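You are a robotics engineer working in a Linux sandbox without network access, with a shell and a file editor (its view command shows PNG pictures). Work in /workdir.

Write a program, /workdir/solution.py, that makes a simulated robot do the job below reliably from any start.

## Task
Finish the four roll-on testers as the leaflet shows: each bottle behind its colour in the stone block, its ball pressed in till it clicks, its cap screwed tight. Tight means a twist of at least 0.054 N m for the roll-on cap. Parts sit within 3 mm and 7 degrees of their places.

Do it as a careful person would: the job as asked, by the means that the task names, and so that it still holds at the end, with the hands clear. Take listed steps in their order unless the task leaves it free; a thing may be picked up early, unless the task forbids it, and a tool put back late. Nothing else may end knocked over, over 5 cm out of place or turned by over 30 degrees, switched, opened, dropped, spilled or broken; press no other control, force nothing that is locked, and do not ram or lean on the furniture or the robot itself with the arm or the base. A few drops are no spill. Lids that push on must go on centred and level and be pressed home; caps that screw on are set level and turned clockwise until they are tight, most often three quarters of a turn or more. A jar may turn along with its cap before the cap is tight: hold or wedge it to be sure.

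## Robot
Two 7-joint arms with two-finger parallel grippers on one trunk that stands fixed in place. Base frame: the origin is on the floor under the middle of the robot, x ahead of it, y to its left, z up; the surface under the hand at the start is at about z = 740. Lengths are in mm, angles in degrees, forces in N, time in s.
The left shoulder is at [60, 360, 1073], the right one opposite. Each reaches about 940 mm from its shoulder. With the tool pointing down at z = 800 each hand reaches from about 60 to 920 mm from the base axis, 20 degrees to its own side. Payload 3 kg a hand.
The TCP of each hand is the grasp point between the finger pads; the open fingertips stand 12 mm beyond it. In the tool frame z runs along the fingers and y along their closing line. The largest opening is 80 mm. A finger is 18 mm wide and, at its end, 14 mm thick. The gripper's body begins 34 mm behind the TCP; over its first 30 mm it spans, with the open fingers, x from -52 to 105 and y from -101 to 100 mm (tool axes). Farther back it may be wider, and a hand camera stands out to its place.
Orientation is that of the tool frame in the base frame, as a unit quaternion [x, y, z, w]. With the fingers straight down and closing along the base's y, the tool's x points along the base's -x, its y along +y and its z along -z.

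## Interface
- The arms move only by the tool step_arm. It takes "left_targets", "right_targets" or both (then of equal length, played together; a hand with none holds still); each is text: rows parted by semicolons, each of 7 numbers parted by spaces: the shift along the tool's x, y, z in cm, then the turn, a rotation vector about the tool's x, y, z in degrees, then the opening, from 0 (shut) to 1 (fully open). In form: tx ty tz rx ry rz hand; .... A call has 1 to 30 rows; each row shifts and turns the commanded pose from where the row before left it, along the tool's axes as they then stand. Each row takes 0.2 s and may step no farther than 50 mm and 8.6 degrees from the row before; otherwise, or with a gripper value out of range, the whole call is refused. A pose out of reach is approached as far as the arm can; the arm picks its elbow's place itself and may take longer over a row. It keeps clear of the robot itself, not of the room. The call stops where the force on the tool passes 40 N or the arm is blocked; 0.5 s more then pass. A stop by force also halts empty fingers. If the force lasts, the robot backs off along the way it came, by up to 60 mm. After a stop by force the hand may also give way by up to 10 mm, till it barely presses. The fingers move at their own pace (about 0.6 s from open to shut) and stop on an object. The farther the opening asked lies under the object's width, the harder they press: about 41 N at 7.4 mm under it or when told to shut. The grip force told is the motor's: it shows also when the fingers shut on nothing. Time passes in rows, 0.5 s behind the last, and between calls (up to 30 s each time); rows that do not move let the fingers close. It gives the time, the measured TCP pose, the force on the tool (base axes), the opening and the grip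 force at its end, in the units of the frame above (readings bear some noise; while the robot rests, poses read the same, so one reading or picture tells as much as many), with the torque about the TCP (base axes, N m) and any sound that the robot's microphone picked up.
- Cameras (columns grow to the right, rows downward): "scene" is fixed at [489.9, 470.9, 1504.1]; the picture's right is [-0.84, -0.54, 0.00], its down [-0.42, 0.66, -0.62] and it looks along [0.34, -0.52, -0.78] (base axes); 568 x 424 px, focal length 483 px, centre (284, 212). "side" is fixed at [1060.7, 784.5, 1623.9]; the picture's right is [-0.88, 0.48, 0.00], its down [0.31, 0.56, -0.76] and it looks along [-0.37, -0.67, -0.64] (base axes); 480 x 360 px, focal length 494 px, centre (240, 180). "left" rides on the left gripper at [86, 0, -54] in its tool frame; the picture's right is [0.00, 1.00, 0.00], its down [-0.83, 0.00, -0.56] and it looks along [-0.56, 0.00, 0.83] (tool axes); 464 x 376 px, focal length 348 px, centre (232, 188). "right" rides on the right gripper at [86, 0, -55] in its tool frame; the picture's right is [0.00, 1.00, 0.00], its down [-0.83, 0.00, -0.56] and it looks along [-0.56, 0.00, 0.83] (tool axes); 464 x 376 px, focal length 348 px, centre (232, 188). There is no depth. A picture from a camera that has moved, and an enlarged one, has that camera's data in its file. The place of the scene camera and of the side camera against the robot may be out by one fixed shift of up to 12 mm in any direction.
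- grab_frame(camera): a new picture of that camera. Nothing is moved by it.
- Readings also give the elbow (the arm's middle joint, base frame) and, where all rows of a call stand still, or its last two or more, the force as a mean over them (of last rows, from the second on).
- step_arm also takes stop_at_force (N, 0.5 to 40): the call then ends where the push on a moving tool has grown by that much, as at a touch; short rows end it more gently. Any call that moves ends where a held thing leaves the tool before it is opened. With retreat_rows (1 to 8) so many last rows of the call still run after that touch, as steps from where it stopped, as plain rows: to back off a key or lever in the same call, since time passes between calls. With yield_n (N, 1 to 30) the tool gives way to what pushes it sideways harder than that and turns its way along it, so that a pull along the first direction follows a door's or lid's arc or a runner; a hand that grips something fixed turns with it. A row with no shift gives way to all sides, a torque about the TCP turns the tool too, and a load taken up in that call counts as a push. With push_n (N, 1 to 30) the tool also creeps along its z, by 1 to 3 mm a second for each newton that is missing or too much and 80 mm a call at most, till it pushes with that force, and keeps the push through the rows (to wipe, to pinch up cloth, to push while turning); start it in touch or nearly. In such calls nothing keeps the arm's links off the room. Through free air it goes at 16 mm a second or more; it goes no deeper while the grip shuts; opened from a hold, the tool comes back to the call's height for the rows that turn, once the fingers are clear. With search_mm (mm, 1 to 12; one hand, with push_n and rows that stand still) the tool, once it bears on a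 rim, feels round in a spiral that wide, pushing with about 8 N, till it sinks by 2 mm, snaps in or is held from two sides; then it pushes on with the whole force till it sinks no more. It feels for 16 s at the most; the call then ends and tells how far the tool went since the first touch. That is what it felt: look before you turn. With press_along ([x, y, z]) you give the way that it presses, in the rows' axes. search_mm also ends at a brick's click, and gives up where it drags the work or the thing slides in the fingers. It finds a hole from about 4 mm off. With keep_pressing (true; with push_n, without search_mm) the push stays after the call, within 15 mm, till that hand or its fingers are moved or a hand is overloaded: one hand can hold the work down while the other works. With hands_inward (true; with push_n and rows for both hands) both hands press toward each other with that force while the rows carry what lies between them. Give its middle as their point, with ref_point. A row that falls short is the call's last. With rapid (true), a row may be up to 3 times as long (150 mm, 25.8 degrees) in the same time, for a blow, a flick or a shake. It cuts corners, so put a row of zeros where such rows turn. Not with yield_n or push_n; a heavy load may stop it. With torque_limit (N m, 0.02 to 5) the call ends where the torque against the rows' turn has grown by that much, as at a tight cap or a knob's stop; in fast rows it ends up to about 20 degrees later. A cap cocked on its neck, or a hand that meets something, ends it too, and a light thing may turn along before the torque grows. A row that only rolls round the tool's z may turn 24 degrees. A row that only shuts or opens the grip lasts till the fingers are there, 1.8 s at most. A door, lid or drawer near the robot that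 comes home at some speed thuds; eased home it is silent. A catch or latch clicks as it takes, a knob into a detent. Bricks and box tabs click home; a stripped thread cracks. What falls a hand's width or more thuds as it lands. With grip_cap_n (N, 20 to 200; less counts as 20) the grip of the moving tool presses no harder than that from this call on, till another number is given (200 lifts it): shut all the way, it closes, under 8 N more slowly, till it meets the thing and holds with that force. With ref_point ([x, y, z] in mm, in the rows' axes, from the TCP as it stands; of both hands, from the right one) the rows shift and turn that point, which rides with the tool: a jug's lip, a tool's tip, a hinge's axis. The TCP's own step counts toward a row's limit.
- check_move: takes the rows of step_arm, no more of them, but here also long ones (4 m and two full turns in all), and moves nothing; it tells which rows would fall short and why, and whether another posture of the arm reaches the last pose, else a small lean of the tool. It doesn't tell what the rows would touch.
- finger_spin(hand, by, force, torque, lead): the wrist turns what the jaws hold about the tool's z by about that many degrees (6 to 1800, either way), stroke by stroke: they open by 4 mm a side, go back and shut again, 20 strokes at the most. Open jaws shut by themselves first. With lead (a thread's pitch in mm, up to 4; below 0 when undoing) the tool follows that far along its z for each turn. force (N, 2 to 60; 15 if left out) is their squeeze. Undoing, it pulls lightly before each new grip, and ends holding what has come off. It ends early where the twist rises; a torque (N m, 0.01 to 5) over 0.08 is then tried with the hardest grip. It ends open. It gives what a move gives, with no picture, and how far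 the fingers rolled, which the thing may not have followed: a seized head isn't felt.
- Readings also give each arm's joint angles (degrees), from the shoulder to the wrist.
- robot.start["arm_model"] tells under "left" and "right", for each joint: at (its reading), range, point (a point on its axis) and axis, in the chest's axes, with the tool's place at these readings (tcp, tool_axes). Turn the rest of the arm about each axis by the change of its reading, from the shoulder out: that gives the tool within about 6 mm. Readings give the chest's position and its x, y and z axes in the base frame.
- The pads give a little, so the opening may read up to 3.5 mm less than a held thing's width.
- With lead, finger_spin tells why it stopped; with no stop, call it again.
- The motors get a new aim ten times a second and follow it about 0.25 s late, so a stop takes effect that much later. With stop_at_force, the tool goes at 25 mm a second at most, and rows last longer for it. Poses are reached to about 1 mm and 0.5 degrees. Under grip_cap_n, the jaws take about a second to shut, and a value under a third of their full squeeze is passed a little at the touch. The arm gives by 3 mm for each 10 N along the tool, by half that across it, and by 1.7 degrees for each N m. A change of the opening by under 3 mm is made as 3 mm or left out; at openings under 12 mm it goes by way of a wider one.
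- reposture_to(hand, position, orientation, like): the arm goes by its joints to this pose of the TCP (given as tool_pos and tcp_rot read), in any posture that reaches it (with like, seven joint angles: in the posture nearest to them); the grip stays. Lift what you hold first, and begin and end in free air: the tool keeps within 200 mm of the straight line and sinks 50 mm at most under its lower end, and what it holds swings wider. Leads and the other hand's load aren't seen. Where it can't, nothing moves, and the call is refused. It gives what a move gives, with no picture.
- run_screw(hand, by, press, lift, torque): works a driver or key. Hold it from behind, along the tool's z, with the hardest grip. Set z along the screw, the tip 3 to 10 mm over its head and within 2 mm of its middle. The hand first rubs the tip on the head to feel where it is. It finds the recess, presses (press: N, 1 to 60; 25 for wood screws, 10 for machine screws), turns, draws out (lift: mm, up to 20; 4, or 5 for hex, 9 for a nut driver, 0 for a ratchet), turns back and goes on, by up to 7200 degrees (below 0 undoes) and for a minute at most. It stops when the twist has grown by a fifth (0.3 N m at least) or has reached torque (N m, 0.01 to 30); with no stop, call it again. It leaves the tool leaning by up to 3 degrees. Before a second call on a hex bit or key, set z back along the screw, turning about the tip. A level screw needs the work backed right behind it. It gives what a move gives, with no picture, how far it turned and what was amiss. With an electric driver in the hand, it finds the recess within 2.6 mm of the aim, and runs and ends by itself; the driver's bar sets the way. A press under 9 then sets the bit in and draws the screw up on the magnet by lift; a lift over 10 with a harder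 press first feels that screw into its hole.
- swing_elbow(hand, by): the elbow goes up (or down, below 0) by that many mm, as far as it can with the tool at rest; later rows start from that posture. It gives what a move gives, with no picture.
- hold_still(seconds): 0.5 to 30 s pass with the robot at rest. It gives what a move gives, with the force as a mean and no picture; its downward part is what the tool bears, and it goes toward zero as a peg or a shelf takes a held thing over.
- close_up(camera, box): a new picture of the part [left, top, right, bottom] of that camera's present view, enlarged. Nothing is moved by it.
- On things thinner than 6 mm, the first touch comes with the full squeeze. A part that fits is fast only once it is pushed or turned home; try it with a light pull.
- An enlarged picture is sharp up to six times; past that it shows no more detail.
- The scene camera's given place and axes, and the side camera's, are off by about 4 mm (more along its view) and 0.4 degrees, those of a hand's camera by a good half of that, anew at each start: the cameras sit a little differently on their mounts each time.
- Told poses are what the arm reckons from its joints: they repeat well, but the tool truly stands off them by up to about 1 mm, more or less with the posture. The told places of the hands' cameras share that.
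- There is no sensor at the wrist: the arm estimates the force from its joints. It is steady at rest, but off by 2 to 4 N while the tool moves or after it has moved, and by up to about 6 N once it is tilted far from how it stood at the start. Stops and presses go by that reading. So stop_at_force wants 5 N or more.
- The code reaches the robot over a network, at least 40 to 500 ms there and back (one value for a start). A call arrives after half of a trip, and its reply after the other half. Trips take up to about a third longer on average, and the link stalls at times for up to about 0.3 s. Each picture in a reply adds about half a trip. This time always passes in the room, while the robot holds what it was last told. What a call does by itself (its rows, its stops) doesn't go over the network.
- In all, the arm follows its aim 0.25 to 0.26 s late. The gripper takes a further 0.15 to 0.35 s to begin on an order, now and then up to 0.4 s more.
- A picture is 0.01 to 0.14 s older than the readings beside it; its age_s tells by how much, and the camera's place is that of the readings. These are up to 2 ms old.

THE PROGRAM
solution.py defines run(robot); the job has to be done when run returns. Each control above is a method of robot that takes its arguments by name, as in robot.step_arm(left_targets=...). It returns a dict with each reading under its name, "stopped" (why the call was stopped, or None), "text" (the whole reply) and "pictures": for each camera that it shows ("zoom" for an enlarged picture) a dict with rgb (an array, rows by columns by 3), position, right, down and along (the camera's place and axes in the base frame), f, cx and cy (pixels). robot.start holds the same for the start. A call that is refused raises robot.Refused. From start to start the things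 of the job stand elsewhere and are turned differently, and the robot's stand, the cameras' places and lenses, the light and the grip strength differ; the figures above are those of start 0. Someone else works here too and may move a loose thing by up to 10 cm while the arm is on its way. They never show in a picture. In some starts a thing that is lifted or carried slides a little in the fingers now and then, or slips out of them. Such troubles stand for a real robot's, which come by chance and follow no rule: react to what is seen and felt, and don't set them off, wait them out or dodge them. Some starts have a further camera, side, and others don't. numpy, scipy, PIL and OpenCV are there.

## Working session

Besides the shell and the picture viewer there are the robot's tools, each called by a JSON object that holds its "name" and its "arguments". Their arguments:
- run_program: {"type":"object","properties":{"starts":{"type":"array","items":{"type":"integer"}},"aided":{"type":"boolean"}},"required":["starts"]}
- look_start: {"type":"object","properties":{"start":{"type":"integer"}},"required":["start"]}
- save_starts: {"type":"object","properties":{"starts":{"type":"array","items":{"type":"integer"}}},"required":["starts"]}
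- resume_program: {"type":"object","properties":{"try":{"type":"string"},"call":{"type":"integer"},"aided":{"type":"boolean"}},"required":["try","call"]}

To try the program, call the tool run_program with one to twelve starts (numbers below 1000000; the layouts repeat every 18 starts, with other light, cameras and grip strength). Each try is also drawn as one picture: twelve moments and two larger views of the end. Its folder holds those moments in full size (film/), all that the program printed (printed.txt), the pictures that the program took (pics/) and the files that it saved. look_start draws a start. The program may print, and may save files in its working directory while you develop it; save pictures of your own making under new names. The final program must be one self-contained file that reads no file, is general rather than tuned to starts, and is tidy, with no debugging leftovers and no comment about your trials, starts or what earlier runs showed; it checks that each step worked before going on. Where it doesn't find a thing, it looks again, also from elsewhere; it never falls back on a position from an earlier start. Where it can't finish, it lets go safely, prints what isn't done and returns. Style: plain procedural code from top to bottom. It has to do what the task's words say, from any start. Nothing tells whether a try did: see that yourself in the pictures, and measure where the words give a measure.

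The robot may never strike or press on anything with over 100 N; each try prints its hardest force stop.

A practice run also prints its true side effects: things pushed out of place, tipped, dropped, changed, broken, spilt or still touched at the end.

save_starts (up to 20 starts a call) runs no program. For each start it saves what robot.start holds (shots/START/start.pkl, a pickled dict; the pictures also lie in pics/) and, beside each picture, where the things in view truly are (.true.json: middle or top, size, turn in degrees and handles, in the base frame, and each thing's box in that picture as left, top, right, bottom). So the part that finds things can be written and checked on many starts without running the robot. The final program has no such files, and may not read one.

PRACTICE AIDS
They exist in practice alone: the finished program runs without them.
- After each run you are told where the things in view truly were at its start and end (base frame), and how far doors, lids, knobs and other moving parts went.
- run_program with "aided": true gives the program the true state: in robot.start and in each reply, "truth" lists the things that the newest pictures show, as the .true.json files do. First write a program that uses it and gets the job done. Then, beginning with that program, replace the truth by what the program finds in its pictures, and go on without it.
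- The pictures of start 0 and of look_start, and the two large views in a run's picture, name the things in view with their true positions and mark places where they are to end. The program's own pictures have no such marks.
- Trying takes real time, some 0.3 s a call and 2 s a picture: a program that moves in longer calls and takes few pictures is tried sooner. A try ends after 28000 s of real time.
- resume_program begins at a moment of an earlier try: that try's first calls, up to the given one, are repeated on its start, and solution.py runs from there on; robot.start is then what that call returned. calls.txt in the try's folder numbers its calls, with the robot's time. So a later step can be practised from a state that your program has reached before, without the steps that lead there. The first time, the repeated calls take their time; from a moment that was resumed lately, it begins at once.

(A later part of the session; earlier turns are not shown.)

```bash
cd /workdir; sed -n 1,520p solution.py
```

```text
"""Finishes four roll-on testers: bottles into the stone block, balls pressed in, caps screwed tight.

Lengths are in mm, angles in degrees, forces in N. A pose is (x, y, z, yaw, tilt) in the base frame.
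A part's pose gives its middle; its tilt is 0 when it stands and 90 or -90 when it lies.
A tool's pose gives its TCP; its tilt is 0 when the fingers point straight down, and the tilt turns it
about the fingers' closing line.
"""
import cv2
import numpy as np
from scipy.optimize import least_squares
from scipy.spatial.transform import Rotation

HANDS = ("left", "right")
SIDE = {"left": 1, "right": -1}
UP = np.array([0, 0, 1, 0, 0])
FINGERS_DOWN = np.diag([-1.0, 1.0, -1.0])

# The block's and the holder's poses give the middles of their tops, the leaflet's that of its front foot.
COLOURS = ("purple", "green", "orange", "pink")
BLOCK_SIZE = (192, 68, 28)
HOLES = np.array([[x, 10, 0] for x in (-69, -23, 23, 69)], float)
HOLE_RADIUS, HOLE_DEPTH = 10.3, 18
PATCH_Y, PATCH_SIZE = -19.5, (37.5, 20)
HOLDER_SIZE = (176, 40, 22)
SOCKETS = np.array([[x, 0, 0] for x in (-67.5, -22.5, 22.5, 67.5)], float)
LEAFLET_WIDTH, LEAFLET_DEPTH, LEAFLET_HEIGHT, LEAFLET_SLOPE = 420, 193, 265, 1.88

# Each part is round.
#   pieces  its convex pieces, each as rings of (height over its middle, radius); bands: further lines round it
#   grip    the height of the TCP over its middle
#   slide   how far it can sink in the fingers and still be held
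#   seat    the height of its middle over the block when it is home
#   entry   how far over that it first meets its seat
#   rim     how far over that it stays at the least when it has not found the way in
#   push    the force that presses it home
STEM = 8
THREAD_TURN, THREAD_RISE = 720, 6
PARTS = {
    "bottle": dict(length=70, radius=10, grip=14, slide=24, seat=17, entry=HOLE_DEPTH, rim=11, push=12,
                   pieces=[[(-35, 9.7), (-34, 10.2), (19.2, 10.2), (23.6, 7.5)],
                           [(23.6, 7.5), (27, 7.9), (32, 7.9), (35, 7.2)]], bands=[(-19.1, 10.1), (18.6, 10.1)]),
    "ball": dict(length=22, radius=7, grip=11.3, slide=9, seat=55.5, entry=STEM, rim=5, push=28,
                 pieces=[[(-3, 7.25), (6, 7.25), (9.4, 5), (11, 2)], [(-11, 5), (-3, 5.4)]], bands=[(9.4, 4.3)]),
    "cap": dict(length=29, radius=10.5, grip=10.5, slide=12, seat=56, entry=25, rim=THREAD_RISE + 3,
                pieces=[[(-14.3, 10.3), (13.5, 10.3), (14.3, 9.4)]], bands=[(-14.3, 10.3), (13.5, 10.2), (14.3, 9.4)]),
}
AREA = ((330, 960), (-520, 470))


class Trouble(Exception):
    """A step did not go as it should."""


def turn_of(pose):
    """Rotation matrices of one pose or of an array of poses."""
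    pose = np.asarray(pose, float)
    yaw, tilt = np.radians(pose[..., 3]), np.radians(pose[..., 4])
    cy, sy, ct, st = np.cos(yaw), np.sin(yaw), np.cos(tilt), np.sin(tilt)
    rows = [cy * ct, -sy, -cy * st, sy * ct, cy, -sy * st, st, 0 * st, ct]
    return np.stack(rows, -1).reshape(*pose.shape[:-1], 3, 3)


def to_base(pose, points):
    """Points given in the frame of a pose (or of each of many poses), in the base frame."""
    pose = np.asarray(pose, float)
    return np.atleast_2d(points) @ np.swapaxes(turn_of(pose), -1, -2) + pose[..., None, :3]


def to_frame(pose, points):
    return (points - pose[:3]) @ turn_of(pose)


def lies(part):
    return abs(abs(part["pose"][4]) - 90) < 45


def wrap(angle):
    return (angle + 180) % 360 - 180


def bearing(vector):
    return np.degrees(np.arctan2(vector[..., 1], vector[..., 0]))


def elevation(vector):
    return np.degrees(np.arctan2(vector[..., 2], np.hypot(vector[..., 0], vector[..., 1])))


def apart(first, second):
    """Distance as seen from above."""
    return np.hypot(first[..., 0] - second[..., 0], first[..., 1] - second[..., 1])


def batches(poses):
    return np.array_split(poses, len(poses) // 2000 + 1)


def grid(*axes):
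    return np.stack(np.meshgrid(*axes, indexing="ij"), -1).reshape(-1, len(axes)).astype(float)


# ---------------------------------------------------------------- moving the arms

def make_rig(robot):
    start = robot.start
    chest, axes = np.array(start["chest position"]), np.array(start["chest axes"])
    return dict(robot=robot, reply=start,
                shoulder={hand: chest + start["arm_model"][hand]["point"][0] @ axes for hand in HANDS},
                opening={hand: 80.0 for hand in HANDS},
                mount={hand: np.zeros(6) for hand in HANDS},
                tint={hand: None for hand in HANDS},
                load={hand: None for hand in HANDS},
                clicks=[], shunned=[])


def reading(rig, hand, name):
    return np.array(rig["reply"][f"{hand}_{name}"])


def tool_pose(rig, hand):
    """The measured pose, with the yaw counted the way the wrist has wound."""
    position = reading(rig, hand, "tool_pos")
    turn = Rotation.from_quat(reading(rig, hand, "tcp_rot")).as_matrix() @ FINGERS_DOWN
    wound = bearing(position - rig["shoulder"][hand]) + SIDE[hand] * reading(rig, hand, "joint angles")[6]
    yaw = wound + wrap(np.degrees(np.arctan2(-turn[0, 1], turn[1, 1])) - wound)
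    return np.array([*position, yaw, np.degrees(np.arctan2(turn[2, 0], turn[2, 2]))])


def between(start, poses, step, turn):
    """Poses from start through the given ones, at most step and turn from each other."""
    path = []
    for pose in poses:
        gap = pose - start
        count = int(np.ceil(max(np.linalg.norm(gap[:3]) / step, np.hypot(*gap[3:]) / turn)))
        path += [start + gap * (k + 1) / count for k in range(count)]
        start = pose
    return np.array(path or [start])


def rows_along(rig, hand, path):
    """The rows that take the tool from where it stands along a path."""
    position = reading(rig, hand, "tool_pos")
    axes = Rotation.from_quat(reading(rig, hand, "tcp_rot")).as_matrix()
    rows = []
    for pose in path:
        turn = turn_of(pose) @ FINGERS_DOWN
        rows.append([*(pose[:3] - position) @ axes / 10, *Rotation.from_matrix(axes.T @ turn).as_rotvec(degrees=True)])
        position, axes = pose[:3], turn
    return rows


def as_targets(rig, hand, rows):
    opening = rig["opening"][hand] / 80
    return {f"{hand}_targets": ";".join(" ".join(f"{value:.4f}" for value in (*row, opening)) for row in rows)}


def play(rig, hand, rows, **options):
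    """Plays rows and notes where the hand was when something clicked; gives the reason if they were stopped."""
    for first in range(0, len(rows), 30):
        rig["reply"] = rig["robot"].step_arm(**as_targets(rig, hand, rows[first:first + 30]), **options)
        if any(sound in str(rig["reply"].get("heard")) for sound in ("snap", "click")):
            rig["clicks"].append(reading(rig, hand, "tool_pos"))
        if rig["reply"]["stopped"]:
            break
    return rig["reply"]["stopped"]


def still(count):
    return [[0] * 6] * count


def move(rig, hand, poses, tolerance=0.8, **options):
    """Goes through the poses in free air and makes sure of the last one."""
    for _ in range(3):
        path = between(tool_pose(rig, hand), poses, 45, 8)
        stopped = play(rig, hand, rows_along(rig, hand, path) + still(1), **options)
        if stopped:
            raise Trouble(f"the {hand} arm was stopped: {stopped}")
        miss = tool_pose(rig, hand) - poses[-1]
        off, askew = np.linalg.norm(miss[:3]), np.hypot(*miss[3:])
        if off < tolerance and askew < tolerance:
            return
        if off > 20 or askew > 6:
            break
        poses = poses[-1:]
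    if off > 2.5 or askew > 2:
        raise Trouble(f"the {hand} arm fell short by {off:.0f} mm and {askew:.0f} degrees")


def rows_up(rig, hand, rise, step):
    """Rows that go straight up (or down, below 0), whatever small error the pose has."""
    count = int(np.ceil(abs(rise) / step))
    upward = Rotation.from_quat(reading(rig, hand, "tcp_rot")).inv().apply([0, 0, rise / count / 10])
    return [[*upward, 0, 0, 0]] * count


def set_opening(rig, hand, opening):
    """Opens or shuts the fingers; gives the opening that they reach."""
    rig["opening"][hand] = float(opening)
    play(rig, hand, still(3))
    return reading(rig, hand, "opening")


def can_reach(rig, hand, poses):
    start = tool_pose(rig, hand)
    for step, turn in ((100, 20), (200, 40), (400, 80)):
        path = between(start, poses, step, turn)
        if len(path) <= 30:
            break
    try:
        verdict = rig["robot"].check_move(**as_targets(rig, hand, rows_along(rig, hand, path)))
    except rig["robot"].Refused:
        return False
    return not verdict.get(f"{hand} hand would fall short")


# ---------------------------------------------------------------- keeping clear of things

def box_points(xs, ys, zs, spacing):
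    """Points on the faces of a box."""
    axes = [np.linspace(low, high, int(np.ceil((high - low) / spacing)) + 1) for low, high in (xs, ys, zs)]
    points = grid(*axes)
    return points[((points == points.min(0)) | (points == points.max(0))).any(1)]


FAR = 40.0
PARKED = (420, 350, 320, -45, 0)
CAMERA = np.array([86, 0, -54])
WRIST = box_points((-1, 1), (-1, 1), (-1, 1), 0.5)
WRIST *= 65 / np.linalg.norm(WRIST, axis=1, keepdims=True)


def hand_points(opening):
    """Points on the fingers, and on the rest of the hand with its camera and wrist, in the tool frame."""
    finger = np.vstack([box_points((-9, 9), (0, 14), (-9, 12), 6), box_points((-10, 10), (0, 20), (-22, -14), 7),
                        box_points((-10, 10), (0, 26), (-34, -26), 7)]) + [0, opening / 2, 0]
    rest = [box_points((-22, 22), (-101, 101), (-50, -34), 11), box_points((-32, 32), (-101, 101), (-115, -60), 22),
            box_points((-52, -28), (-15, 15), (-85, -47), 12), box_points((72, 114), (-18, 18), (-90, -48), 11),
            box_points((40, 72), (-8, 8), (-115, -80), 16), box_points((-55, 55), (-95, 95), (-160, -120), 28),
            box_points((-50, 50), (-50, 50), (-260, -180), 33)]
    return np.vstack([finger, finger * [1, -1, 1]]), np.vstack(rest)


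def ring_points(rings, count):
    angles = np.linspace(0, 2 * np.pi, count, endpoint=False)
    return np.array([[r * np.cos(a), r * np.sin(a), s] for s, r in rings for a in angles])


def prism(pose, half_x, half_y, radius, top, slope=0.0):
    """An obstacle: a rounded rectangle on the table, raised to a top that may rise along its y."""
    return dict(pose=np.array([*pose[:2], 0, pose[3], 0]), half=(half_x, half_y), radius=radius, top=top, slope=slope)


def part_prism(part):
    length, radius, pose = PARTS[part["kind"]]["length"], PARTS[part["kind"]]["radius"], part["pose"]
    if abs(abs(pose[4]) - 90) > 45:
        return prism(pose, 0, 0, radius, pose[2] + length / 2)
    return prism(pose, length / 2, radius, 0, pose[2] + radius)


def leaflet_middle(world):
    return np.array([*to_base(world["leaflet"], [0, LEAFLET_DEPTH / 2, 0])[0], *world["leaflet"][3:]])


def obstacles(world, but=()):
    """All that stands on the table, without the parts in but. What lies beside the searched area counts as taken."""
    found = [part_prism(part) for part in world["loose"] + fitted_parts(world)
             if not any(apart(part["pose"], each["pose"]) < 6 for each in but)]
    for name, size in (("block", BLOCK_SIZE), ("holder", HOLDER_SIZE)):
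        if world[name] is not None:
            found.append(prism(world[name], size[0] / 2, size[1] / 2, 0, world[name][2]))
    found += [prism([650, limit + np.sign(limit) * 100, 0, 0], 400, 100, 0, world["table"] + 110) for limit in AREA[1]]
    if world["leaflet"] is not None:
        found.append(prism(leaflet_middle(world), LEAFLET_WIDTH / 2, LEAFLET_DEPTH / 2, 0,
                           world["table"] + LEAFLET_HEIGHT, LEAFLET_SLOPE))
    return found


def distance_to(thing, table, points):
    """For each set of points, the least distance to an obstacle, as far as FAR."""
    low, high = points.min((0, 1)), points.max((0, 1))
    span = np.hypot(*thing["half"]) + thing["radius"] + FAR
    if thing["top"] + FAR < low[2] or apart(np.clip(thing["pose"][:3], low, high), thing["pose"]) > span:
        return np.full(len(points), FAR)
    local = to_frame(thing["pose"], points)
    beside = np.hypot(*[np.maximum(np.abs(local[..., k]) - thing["half"][k], 0) for k in (0, 1)]) - thing["radius"]
    above = local[..., 2] - thing["top"]
    if thing["slope"]:
        face = table + thing["slope"] * (local[..., 1] + thing["half"][1])
        above = np.maximum(above, (local[..., 2] - face) / np.hypot(1, thing["slope"]))
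    return np.minimum(np.hypot(np.maximum(beside, 0), np.maximum(above, 0)).min(1), FAR)


def clearances(rig, hand, world, poses, opening, but=(), load=None):
    """How far the hand, with what it holds, stays from the table and each obstacle (columns) at each pose (rows)."""
    poses = np.atleast_2d(poses)
    fingers, rest = [to_base(poses, points @ FINGERS_DOWN) for points in hand_points(opening)]
    rest = np.concatenate([rest, wrist_point(rig, hand, poses)[:, None] + WRIST], 1)
    if load is not None:
        outline = ring_points(sum(PARTS[load["kind"]]["pieces"], []), 12)
        rest = np.concatenate([rest, to_base(held_pose(poses, load), outline)], 1)
    gaps = [np.minimum(distance_to(thing, world["table"], fingers), distance_to(thing, world["table"], rest) * 0.7)
            for thing in obstacles(world, but)]
    return np.column_stack(gaps + [(rest[..., 2].min(1) - world["table"]) * 0.7])


def wrist_point(rig, hand, poses):
    """Where the forearm ends: behind the tool, and off its axis toward the shoulder."""
    axis = turn_of(poses)[..., 2]
    behind = poses[..., :3] + 207 * axis
    inward = rig["shoulder"][hand] - behind
    inward -= axis * (inward * axis).sum(-1, keepdims=True)
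    return behind + 88 * inward / np.linalg.norm(inward, axis=-1, keepdims=True)


def elbow_side(rig, hand, poses):
    """About how far the elbow stands out to its side. It follows a hand that leans outward, or outward and back."""
    ahead = poses[..., :3] - rig["shoulder"][hand]
    lean = np.radians(poses[..., 3] + 180 * (poses[..., 4] > 0) - bearing(ahead))
    swing = np.clip(3 * SIDE[hand] * np.sin(lean), 0, 1) * (180 - 72 * np.cos(lean))
    return SIDE[hand] * (poses[..., 1] - ahead[..., 1] * 2 / 3) + swing * np.abs(np.sin(np.radians(poses[..., 4])))


def slack(rig, hand, poses):
    """How far each pose lies inside the arm's reach, the wrist's winding and the room; below 0, it lies outside."""
    wrist = wrist_point(rig, hand, poses)
    stretch = np.linalg.norm(wrist - rig["shoulder"][hand], axis=-1)
    wound = SIDE[hand] * (poses[..., 3] - bearing(poses[..., :3] - rig["shoulder"][hand]))
    return np.min([715 - stretch, stretch - 280 - 3 * np.abs(poses[..., 4]), 3 * (105 - wound), 3 * (wound + 195),
                   480 - np.abs(wrist[..., 1]), 440 - elbow_side(rig, hand, poses)], 0)


def is_far(start, end):
    return apart(start, end) > 60 or np.abs(end - start)[3:].max() > 30


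def route(rig, hand, world, start, end, load=None):
    """Poses that lead from start to end: up, across over all that is in the way, and down.

    A much tilted tool is set upright for a long way, on which it would swing the elbow."""
    opening = load["width"] if load else max(rig["opening"][hand], 40)
    sag = 0.7 * PARTS[load["kind"]]["slide"] if load else 0
    for level in np.arange(world["table"] + 110, world["table"] + 420, 20):
        corners = [pose + UP * max(level - pose[2], 0) for pose in (start, start, end, end)]
        for corner in corners[1:3]:
            if is_far(start, end) and abs(corner[4]) > 25 and slack(rig, hand, corner * [1, 1, 1, 1, 0]) > 0:
                corner[4] = 0
        way = between(corners[0], corners, 15, 8) - UP * sag
        if clearances(rig, hand, world, way, opening, load=load).min() > 12:
            break
    return corners + [end]


def straighten(rig, hand, way):
    """If the elbow has wandered sideways, toward a wall perhaps, brings it back.

    That is done over the first pose of this free way at which the wrist is well bent. Gives the pose that it got to."""
    for pose in way:
        if -5 < reading(rig, hand, "joint angles")[2] < 20:
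            break
        move(rig, hand, [pose + UP * 30], tolerance=5)
        like = reading(rig, hand, "joint angles")
        if like[5] > 20:
            like[[0, 2]] += 1.5 * (like[2] - 6) * np.array([1, -1])
            here = dict(position=rig["reply"][f"{hand}_tool_pos"], orientation=rig["reply"][f"{hand}_tcp_rot"])
            try:
                rig["reply"] = rig["robot"].reposture_to(hand=hand, like=like.tolist(), **here)
            except rig["robot"].Refused:
                rig["reply"] = rig["robot"].swing_elbow(hand=hand, by=100)
            break
    return pose


def travel(rig, hand, world, pose, tolerance=0.8):
    """Takes the hand to a pose over all that is in the way, with the elbow set right before the tool tilts."""
    start, load = tool_pose(rig, hand), rig["load"][hand]
    if is_far(start, pose):
        up, leaving, arriving, over, _ = route(rig, hand, world, start, pose, load)
        if leaving[4] != up[4]:
            move(rig, hand, [up, leaving], tolerance=5)
        leaving = straighten(rig, hand, [leaving, *between(leaving, [arriving], 45, 30)])
        if arriving[4] != over[4]:
            move(rig, hand, [leaving, arriving], tolerance=5)
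            straighten(rig, hand, [arriving])
    move(rig, hand, route(rig, hand, world, tool_pose(rig, hand), pose, load), tolerance=tolerance)


def mirrored(hand, world, pose):
    """A pose given for the left hand and over the table, for either hand."""
    return np.array(pose, float) * [1, SIDE[hand], 1, SIDE[hand], 1] + UP * world["table"]


def park(rig, hand, world):
    pose = mirrored(hand, world, PARKED)
    if np.abs(tool_pose(rig, hand) - pose).max() > 10:
        travel(rig, hand, world, pose, tolerance=5)


def other(hand):
    return HANDS[1 - HANDS.index(hand)]


def held_pose(tool, load):
    """The pose of a held part. A load keeps the part's middle, turn and tilt as seen from the tool's pose.

    A part held by its ends (with a turn) only rolls when the tool tilts."""
    tool = np.asarray(tool, float)
    middle = to_base(tool, load["offset"])[..., 0, :]
    return np.concatenate([middle, tool[..., 3:] * [1, not load["turn"]] + [load["turn"], load["tilt"]]], -1)


def seat_pose(world, slot, kind):
    """Where a part sits when it is home."""
    return np.array([*to_base(world["block"], HOLES[slot] + [0, 0, PARTS[kind]["seat"]])[0], 0, 0])


def fitted_parts(world):
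    return [dict(kind=kind, colour=COLOURS[slot], pose=seat_pose(world, slot, kind) + UP * rise)
            for slot, stack in enumerate(world["stacks"]) for kind, rise in stack.items()]


# ---------------------------------------------------------------- pictures

# Looks of surfaces, as (brightness, red over green, green over blue) in logarithms and against the table's wood:
# the usual values, and their spread.
LOOKS = [("wood", (0, 0, 0), (0.35, 0.05, 0.06)),
         ("wood", (0.3, -0.07, -0.09), (0.3, 0.05, 0.05)),
         ("wood", (-0.6, -0.03, -0.04), (0.3, 0.05, 0.06)),
         ("holder", (0.6, 0.01, 0.15), (0.3, 0.07, 0.07)),
         ("pale", (0.85, -0.23, -0.19), (0.4, 0.06, 0.08)),
         ("dark", (-1.5, -0.15, -0.24), (0.5, 0.16, 0.1)),
         ("dark", (-0.45, -0.27, -0.28), (0.45, 0.07, 0.09)),
         ("purple", (0.2, 0.15, -1.0), (0.6, 0.16, 0.2)),
         ("green", (0, -0.85, 0.42), (0.6, 0.18, 0.2)),
         ("orange", (0.4, 0.35, 0.65), (0.45, 0.22, 0.22)),
         ("pink", (0.7, 0.14, -0.43), (0.45, 0.17, 0.09))]
SURFACES = tuple(dict.fromkeys(name for name, _, _ in LOOKS))


def smoothed(rgb):
    return cv2.GaussianBlur(rgb.astype(np.float32), (0, 0), 0.7)


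def look_of(rgb):
    red, green, blue = np.moveaxis(np.log(smoothed(rgb) + 8), 2, 0)
    return np.dstack([(red + green + blue) / 3, red - green, green - blue])


def wood_tint(pictures):
    """The tint that most of the pictures' area has."""
    tints = np.vstack([look_of(picture["rgb"])[::3, ::3, 1:].reshape(-1, 2) for picture in pictures])
    tints = tints[(tints > 0.03).all(1)]
    tint = np.median(tints, 0)
    for _ in range(5):
        tint = np.median(tints[(np.abs(tints - tint) < 0.08).all(1)], 0)
    return tint


def surfaces_in(rgb, tint):
    """For each pixel, how likely each surface is."""
    look = look_of(rgb)
    wood = (np.abs(look[..., 1:] - tint) < (0.08, 0.08)).all(2).astype(np.float32)
    usual = np.array([np.median(look[..., 0][wood > 0]) if wood.sum() > 500 else look[..., 0].mean(), *tint])
    of_wood = np.dstack([look * wood[..., None], wood])
    small = cv2.resize(of_wood, None, fx=0.125, fy=0.125, interpolation=cv2.INTER_AREA)
    near = cv2.resize(cv2.GaussianBlur(small, (0, 0), 4), wood.shape[::-1])
    look -= (near[..., :3] + 0.05 * usual) / (near[..., 3:] + 0.05)
    odds = np.zeros((*wood.shape, len(SURFACES)), np.float32)
    for name, middle, spread in LOOKS:
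        off = (((look - np.float32(middle)) / np.float32(spread)) ** 2).sum(2)
        odds[..., SURFACES.index(name)] += (1 + off / 6) ** -5 / np.prod(spread) ** 0.5
    return (odds / odds.sum(2, keepdims=True)).astype(np.float16)


def mounted(view, mount):
    """The view, its camera shifted and turned on its mount by these amounts."""
    position, axes = view["told"]
    return dict(view, position=position + mount[:3] @ axes,
                axes=Rotation.from_rotvec(mount[3:], degrees=True).as_matrix() @ axes)


def project(view, points):
    seen = (points - view["position"]) @ view["axes"].T
    return view["centre"] + view["focal"] * seen[..., :2] / np.maximum(seen[..., 2:], 1)


def cover(mask, view, points, margin=0):
    """Blanks out the part of a mask that the hull of the points takes up."""
    hull = cv2.convexHull(np.clip(project(view, points), -5000, 5000).astype(np.int32))
    cv2.fillConvexPoly(mask, hull, 0)
    if margin:
        cv2.polylines(mask, [hull], True, 0, 2 * margin)


def make_view(picture, mount, tint, tool, opening):
    """A picture with its camera, its surfaces and a mask of what the fingers leave in sight."""
    left, _, right = np.linalg.svd([picture["right"], picture["down"], picture["along"]])
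    view = mounted(dict(told=(np.array(picture["position"]), left @ right), focal=picture["f"],
                        centre=np.array([picture["cx"], picture["cy"]]), rgb=smoothed(picture["rgb"])), mount)
    if tint is not None:
        view["surfaces"] = surfaces_in(picture["rgb"], tint)
    view["open"] = np.ones(picture["rgb"].shape[:2], np.uint8)
    view["open"][[0, -1]] = view["open"][:, [0, -1]] = 0
    for finger in np.split(hand_points(opening)[0], 2):
        cover(view["open"], view, to_base(tool, finger @ FINGERS_DOWN), round(view["focal"] / 100))
    return view


def pixels_of(view, points):
    """Row and column of each point, held inside the picture."""
    place = project(view, points)
    height, width = view["open"].shape
    return np.clip(place[..., 1], 0, height - 1).astype(int), np.clip(place[..., 0], 0, width - 1).astype(int)


def body_points(thing):
    """The corners of a thing's convex pieces in its own frame."""
    if thing["kind"] in PARTS:
        return [ring_points(piece, 36) for piece in PARTS[thing["kind"]]["pieces"]]
    if thing["kind"] == "leaflet":
```

View /workdir/runs/048_start68/film.png

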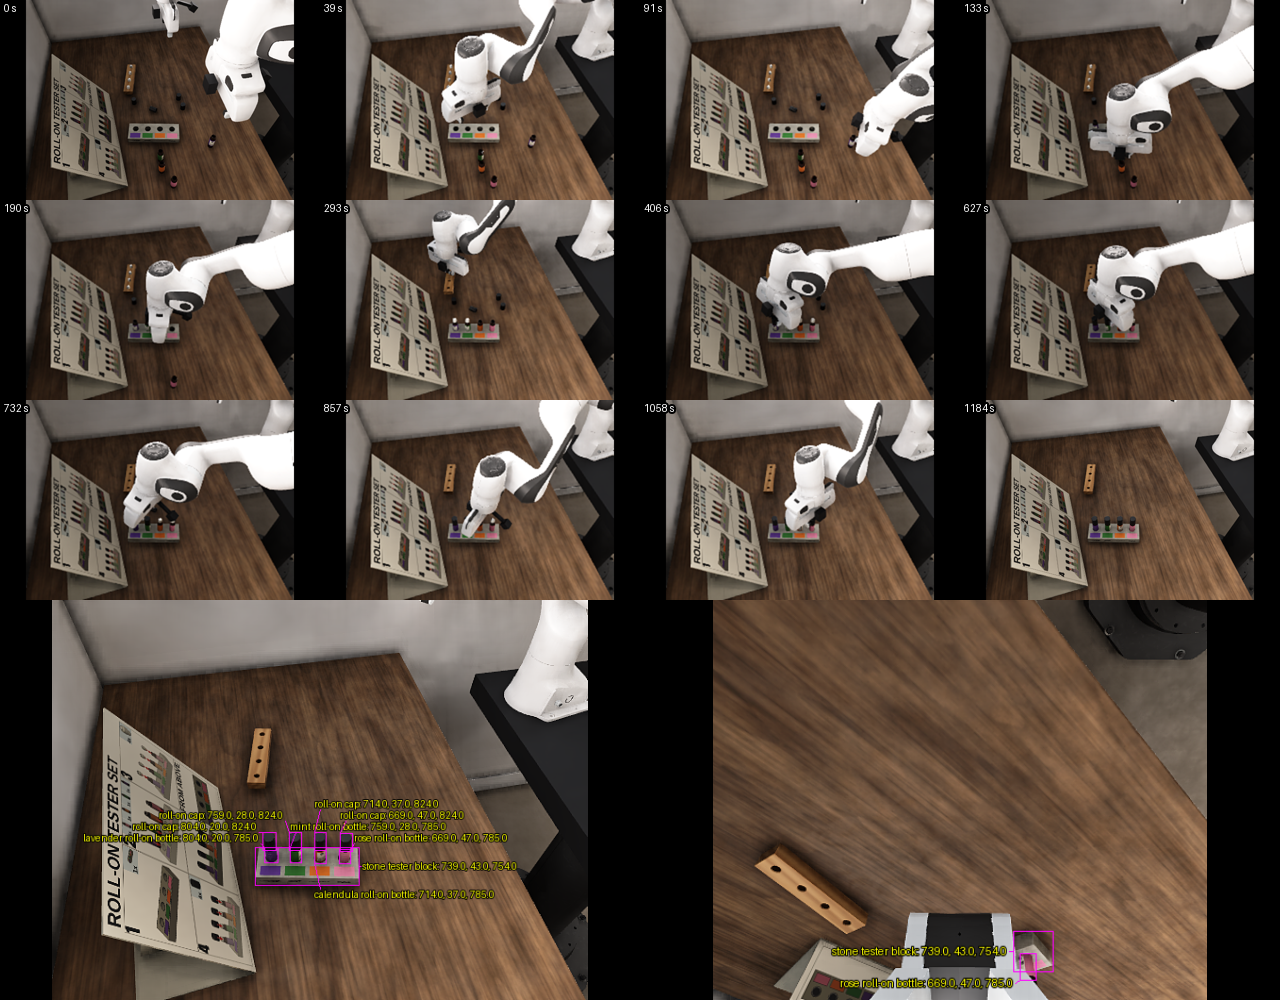

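```bash
cd /workdir; for s in 66 67 68 69 70 71; do echo "== $s"; cat runs/048_start$s/printed.txt; done; for s in 54 55 56 57 58 59 60 61 62 63 64 65; do echo "== $s"; cat runs/047_start$s/printed.txt; done; ls runs/048_start68
```

```text
== 66
All four testers are finished.
== 67
All four testers are finished.
== 68
All four testers are finished.
== 69
All four testers are finished.
== 70
All four testers are finished.
== 71
All four testers are finished.
== 54
pink tester, bottle: the bottle is not where it was seen
All four testers are finished.
== 55
All four testers are finished.
== 56
orange tester, cap: the cap is not where it was seen
All four testers are finished.
== 57
All four testers are finished.
== 58
All four testers are finished.
== 59
All four testers are finished.
== 60
orange tester, cap: the cap is not where it was seen
All four testers are finished.
== 61
All four testers are finished.
== 62
All four testers are finished.
== 63
green tester, cap: the cap is not where it was seen
All four testers are finished.
== 64
All four testers are finished.
== 65
All four testers are finished.
calls.txt
film
film.png
pics
printed.txt
solution.py
```

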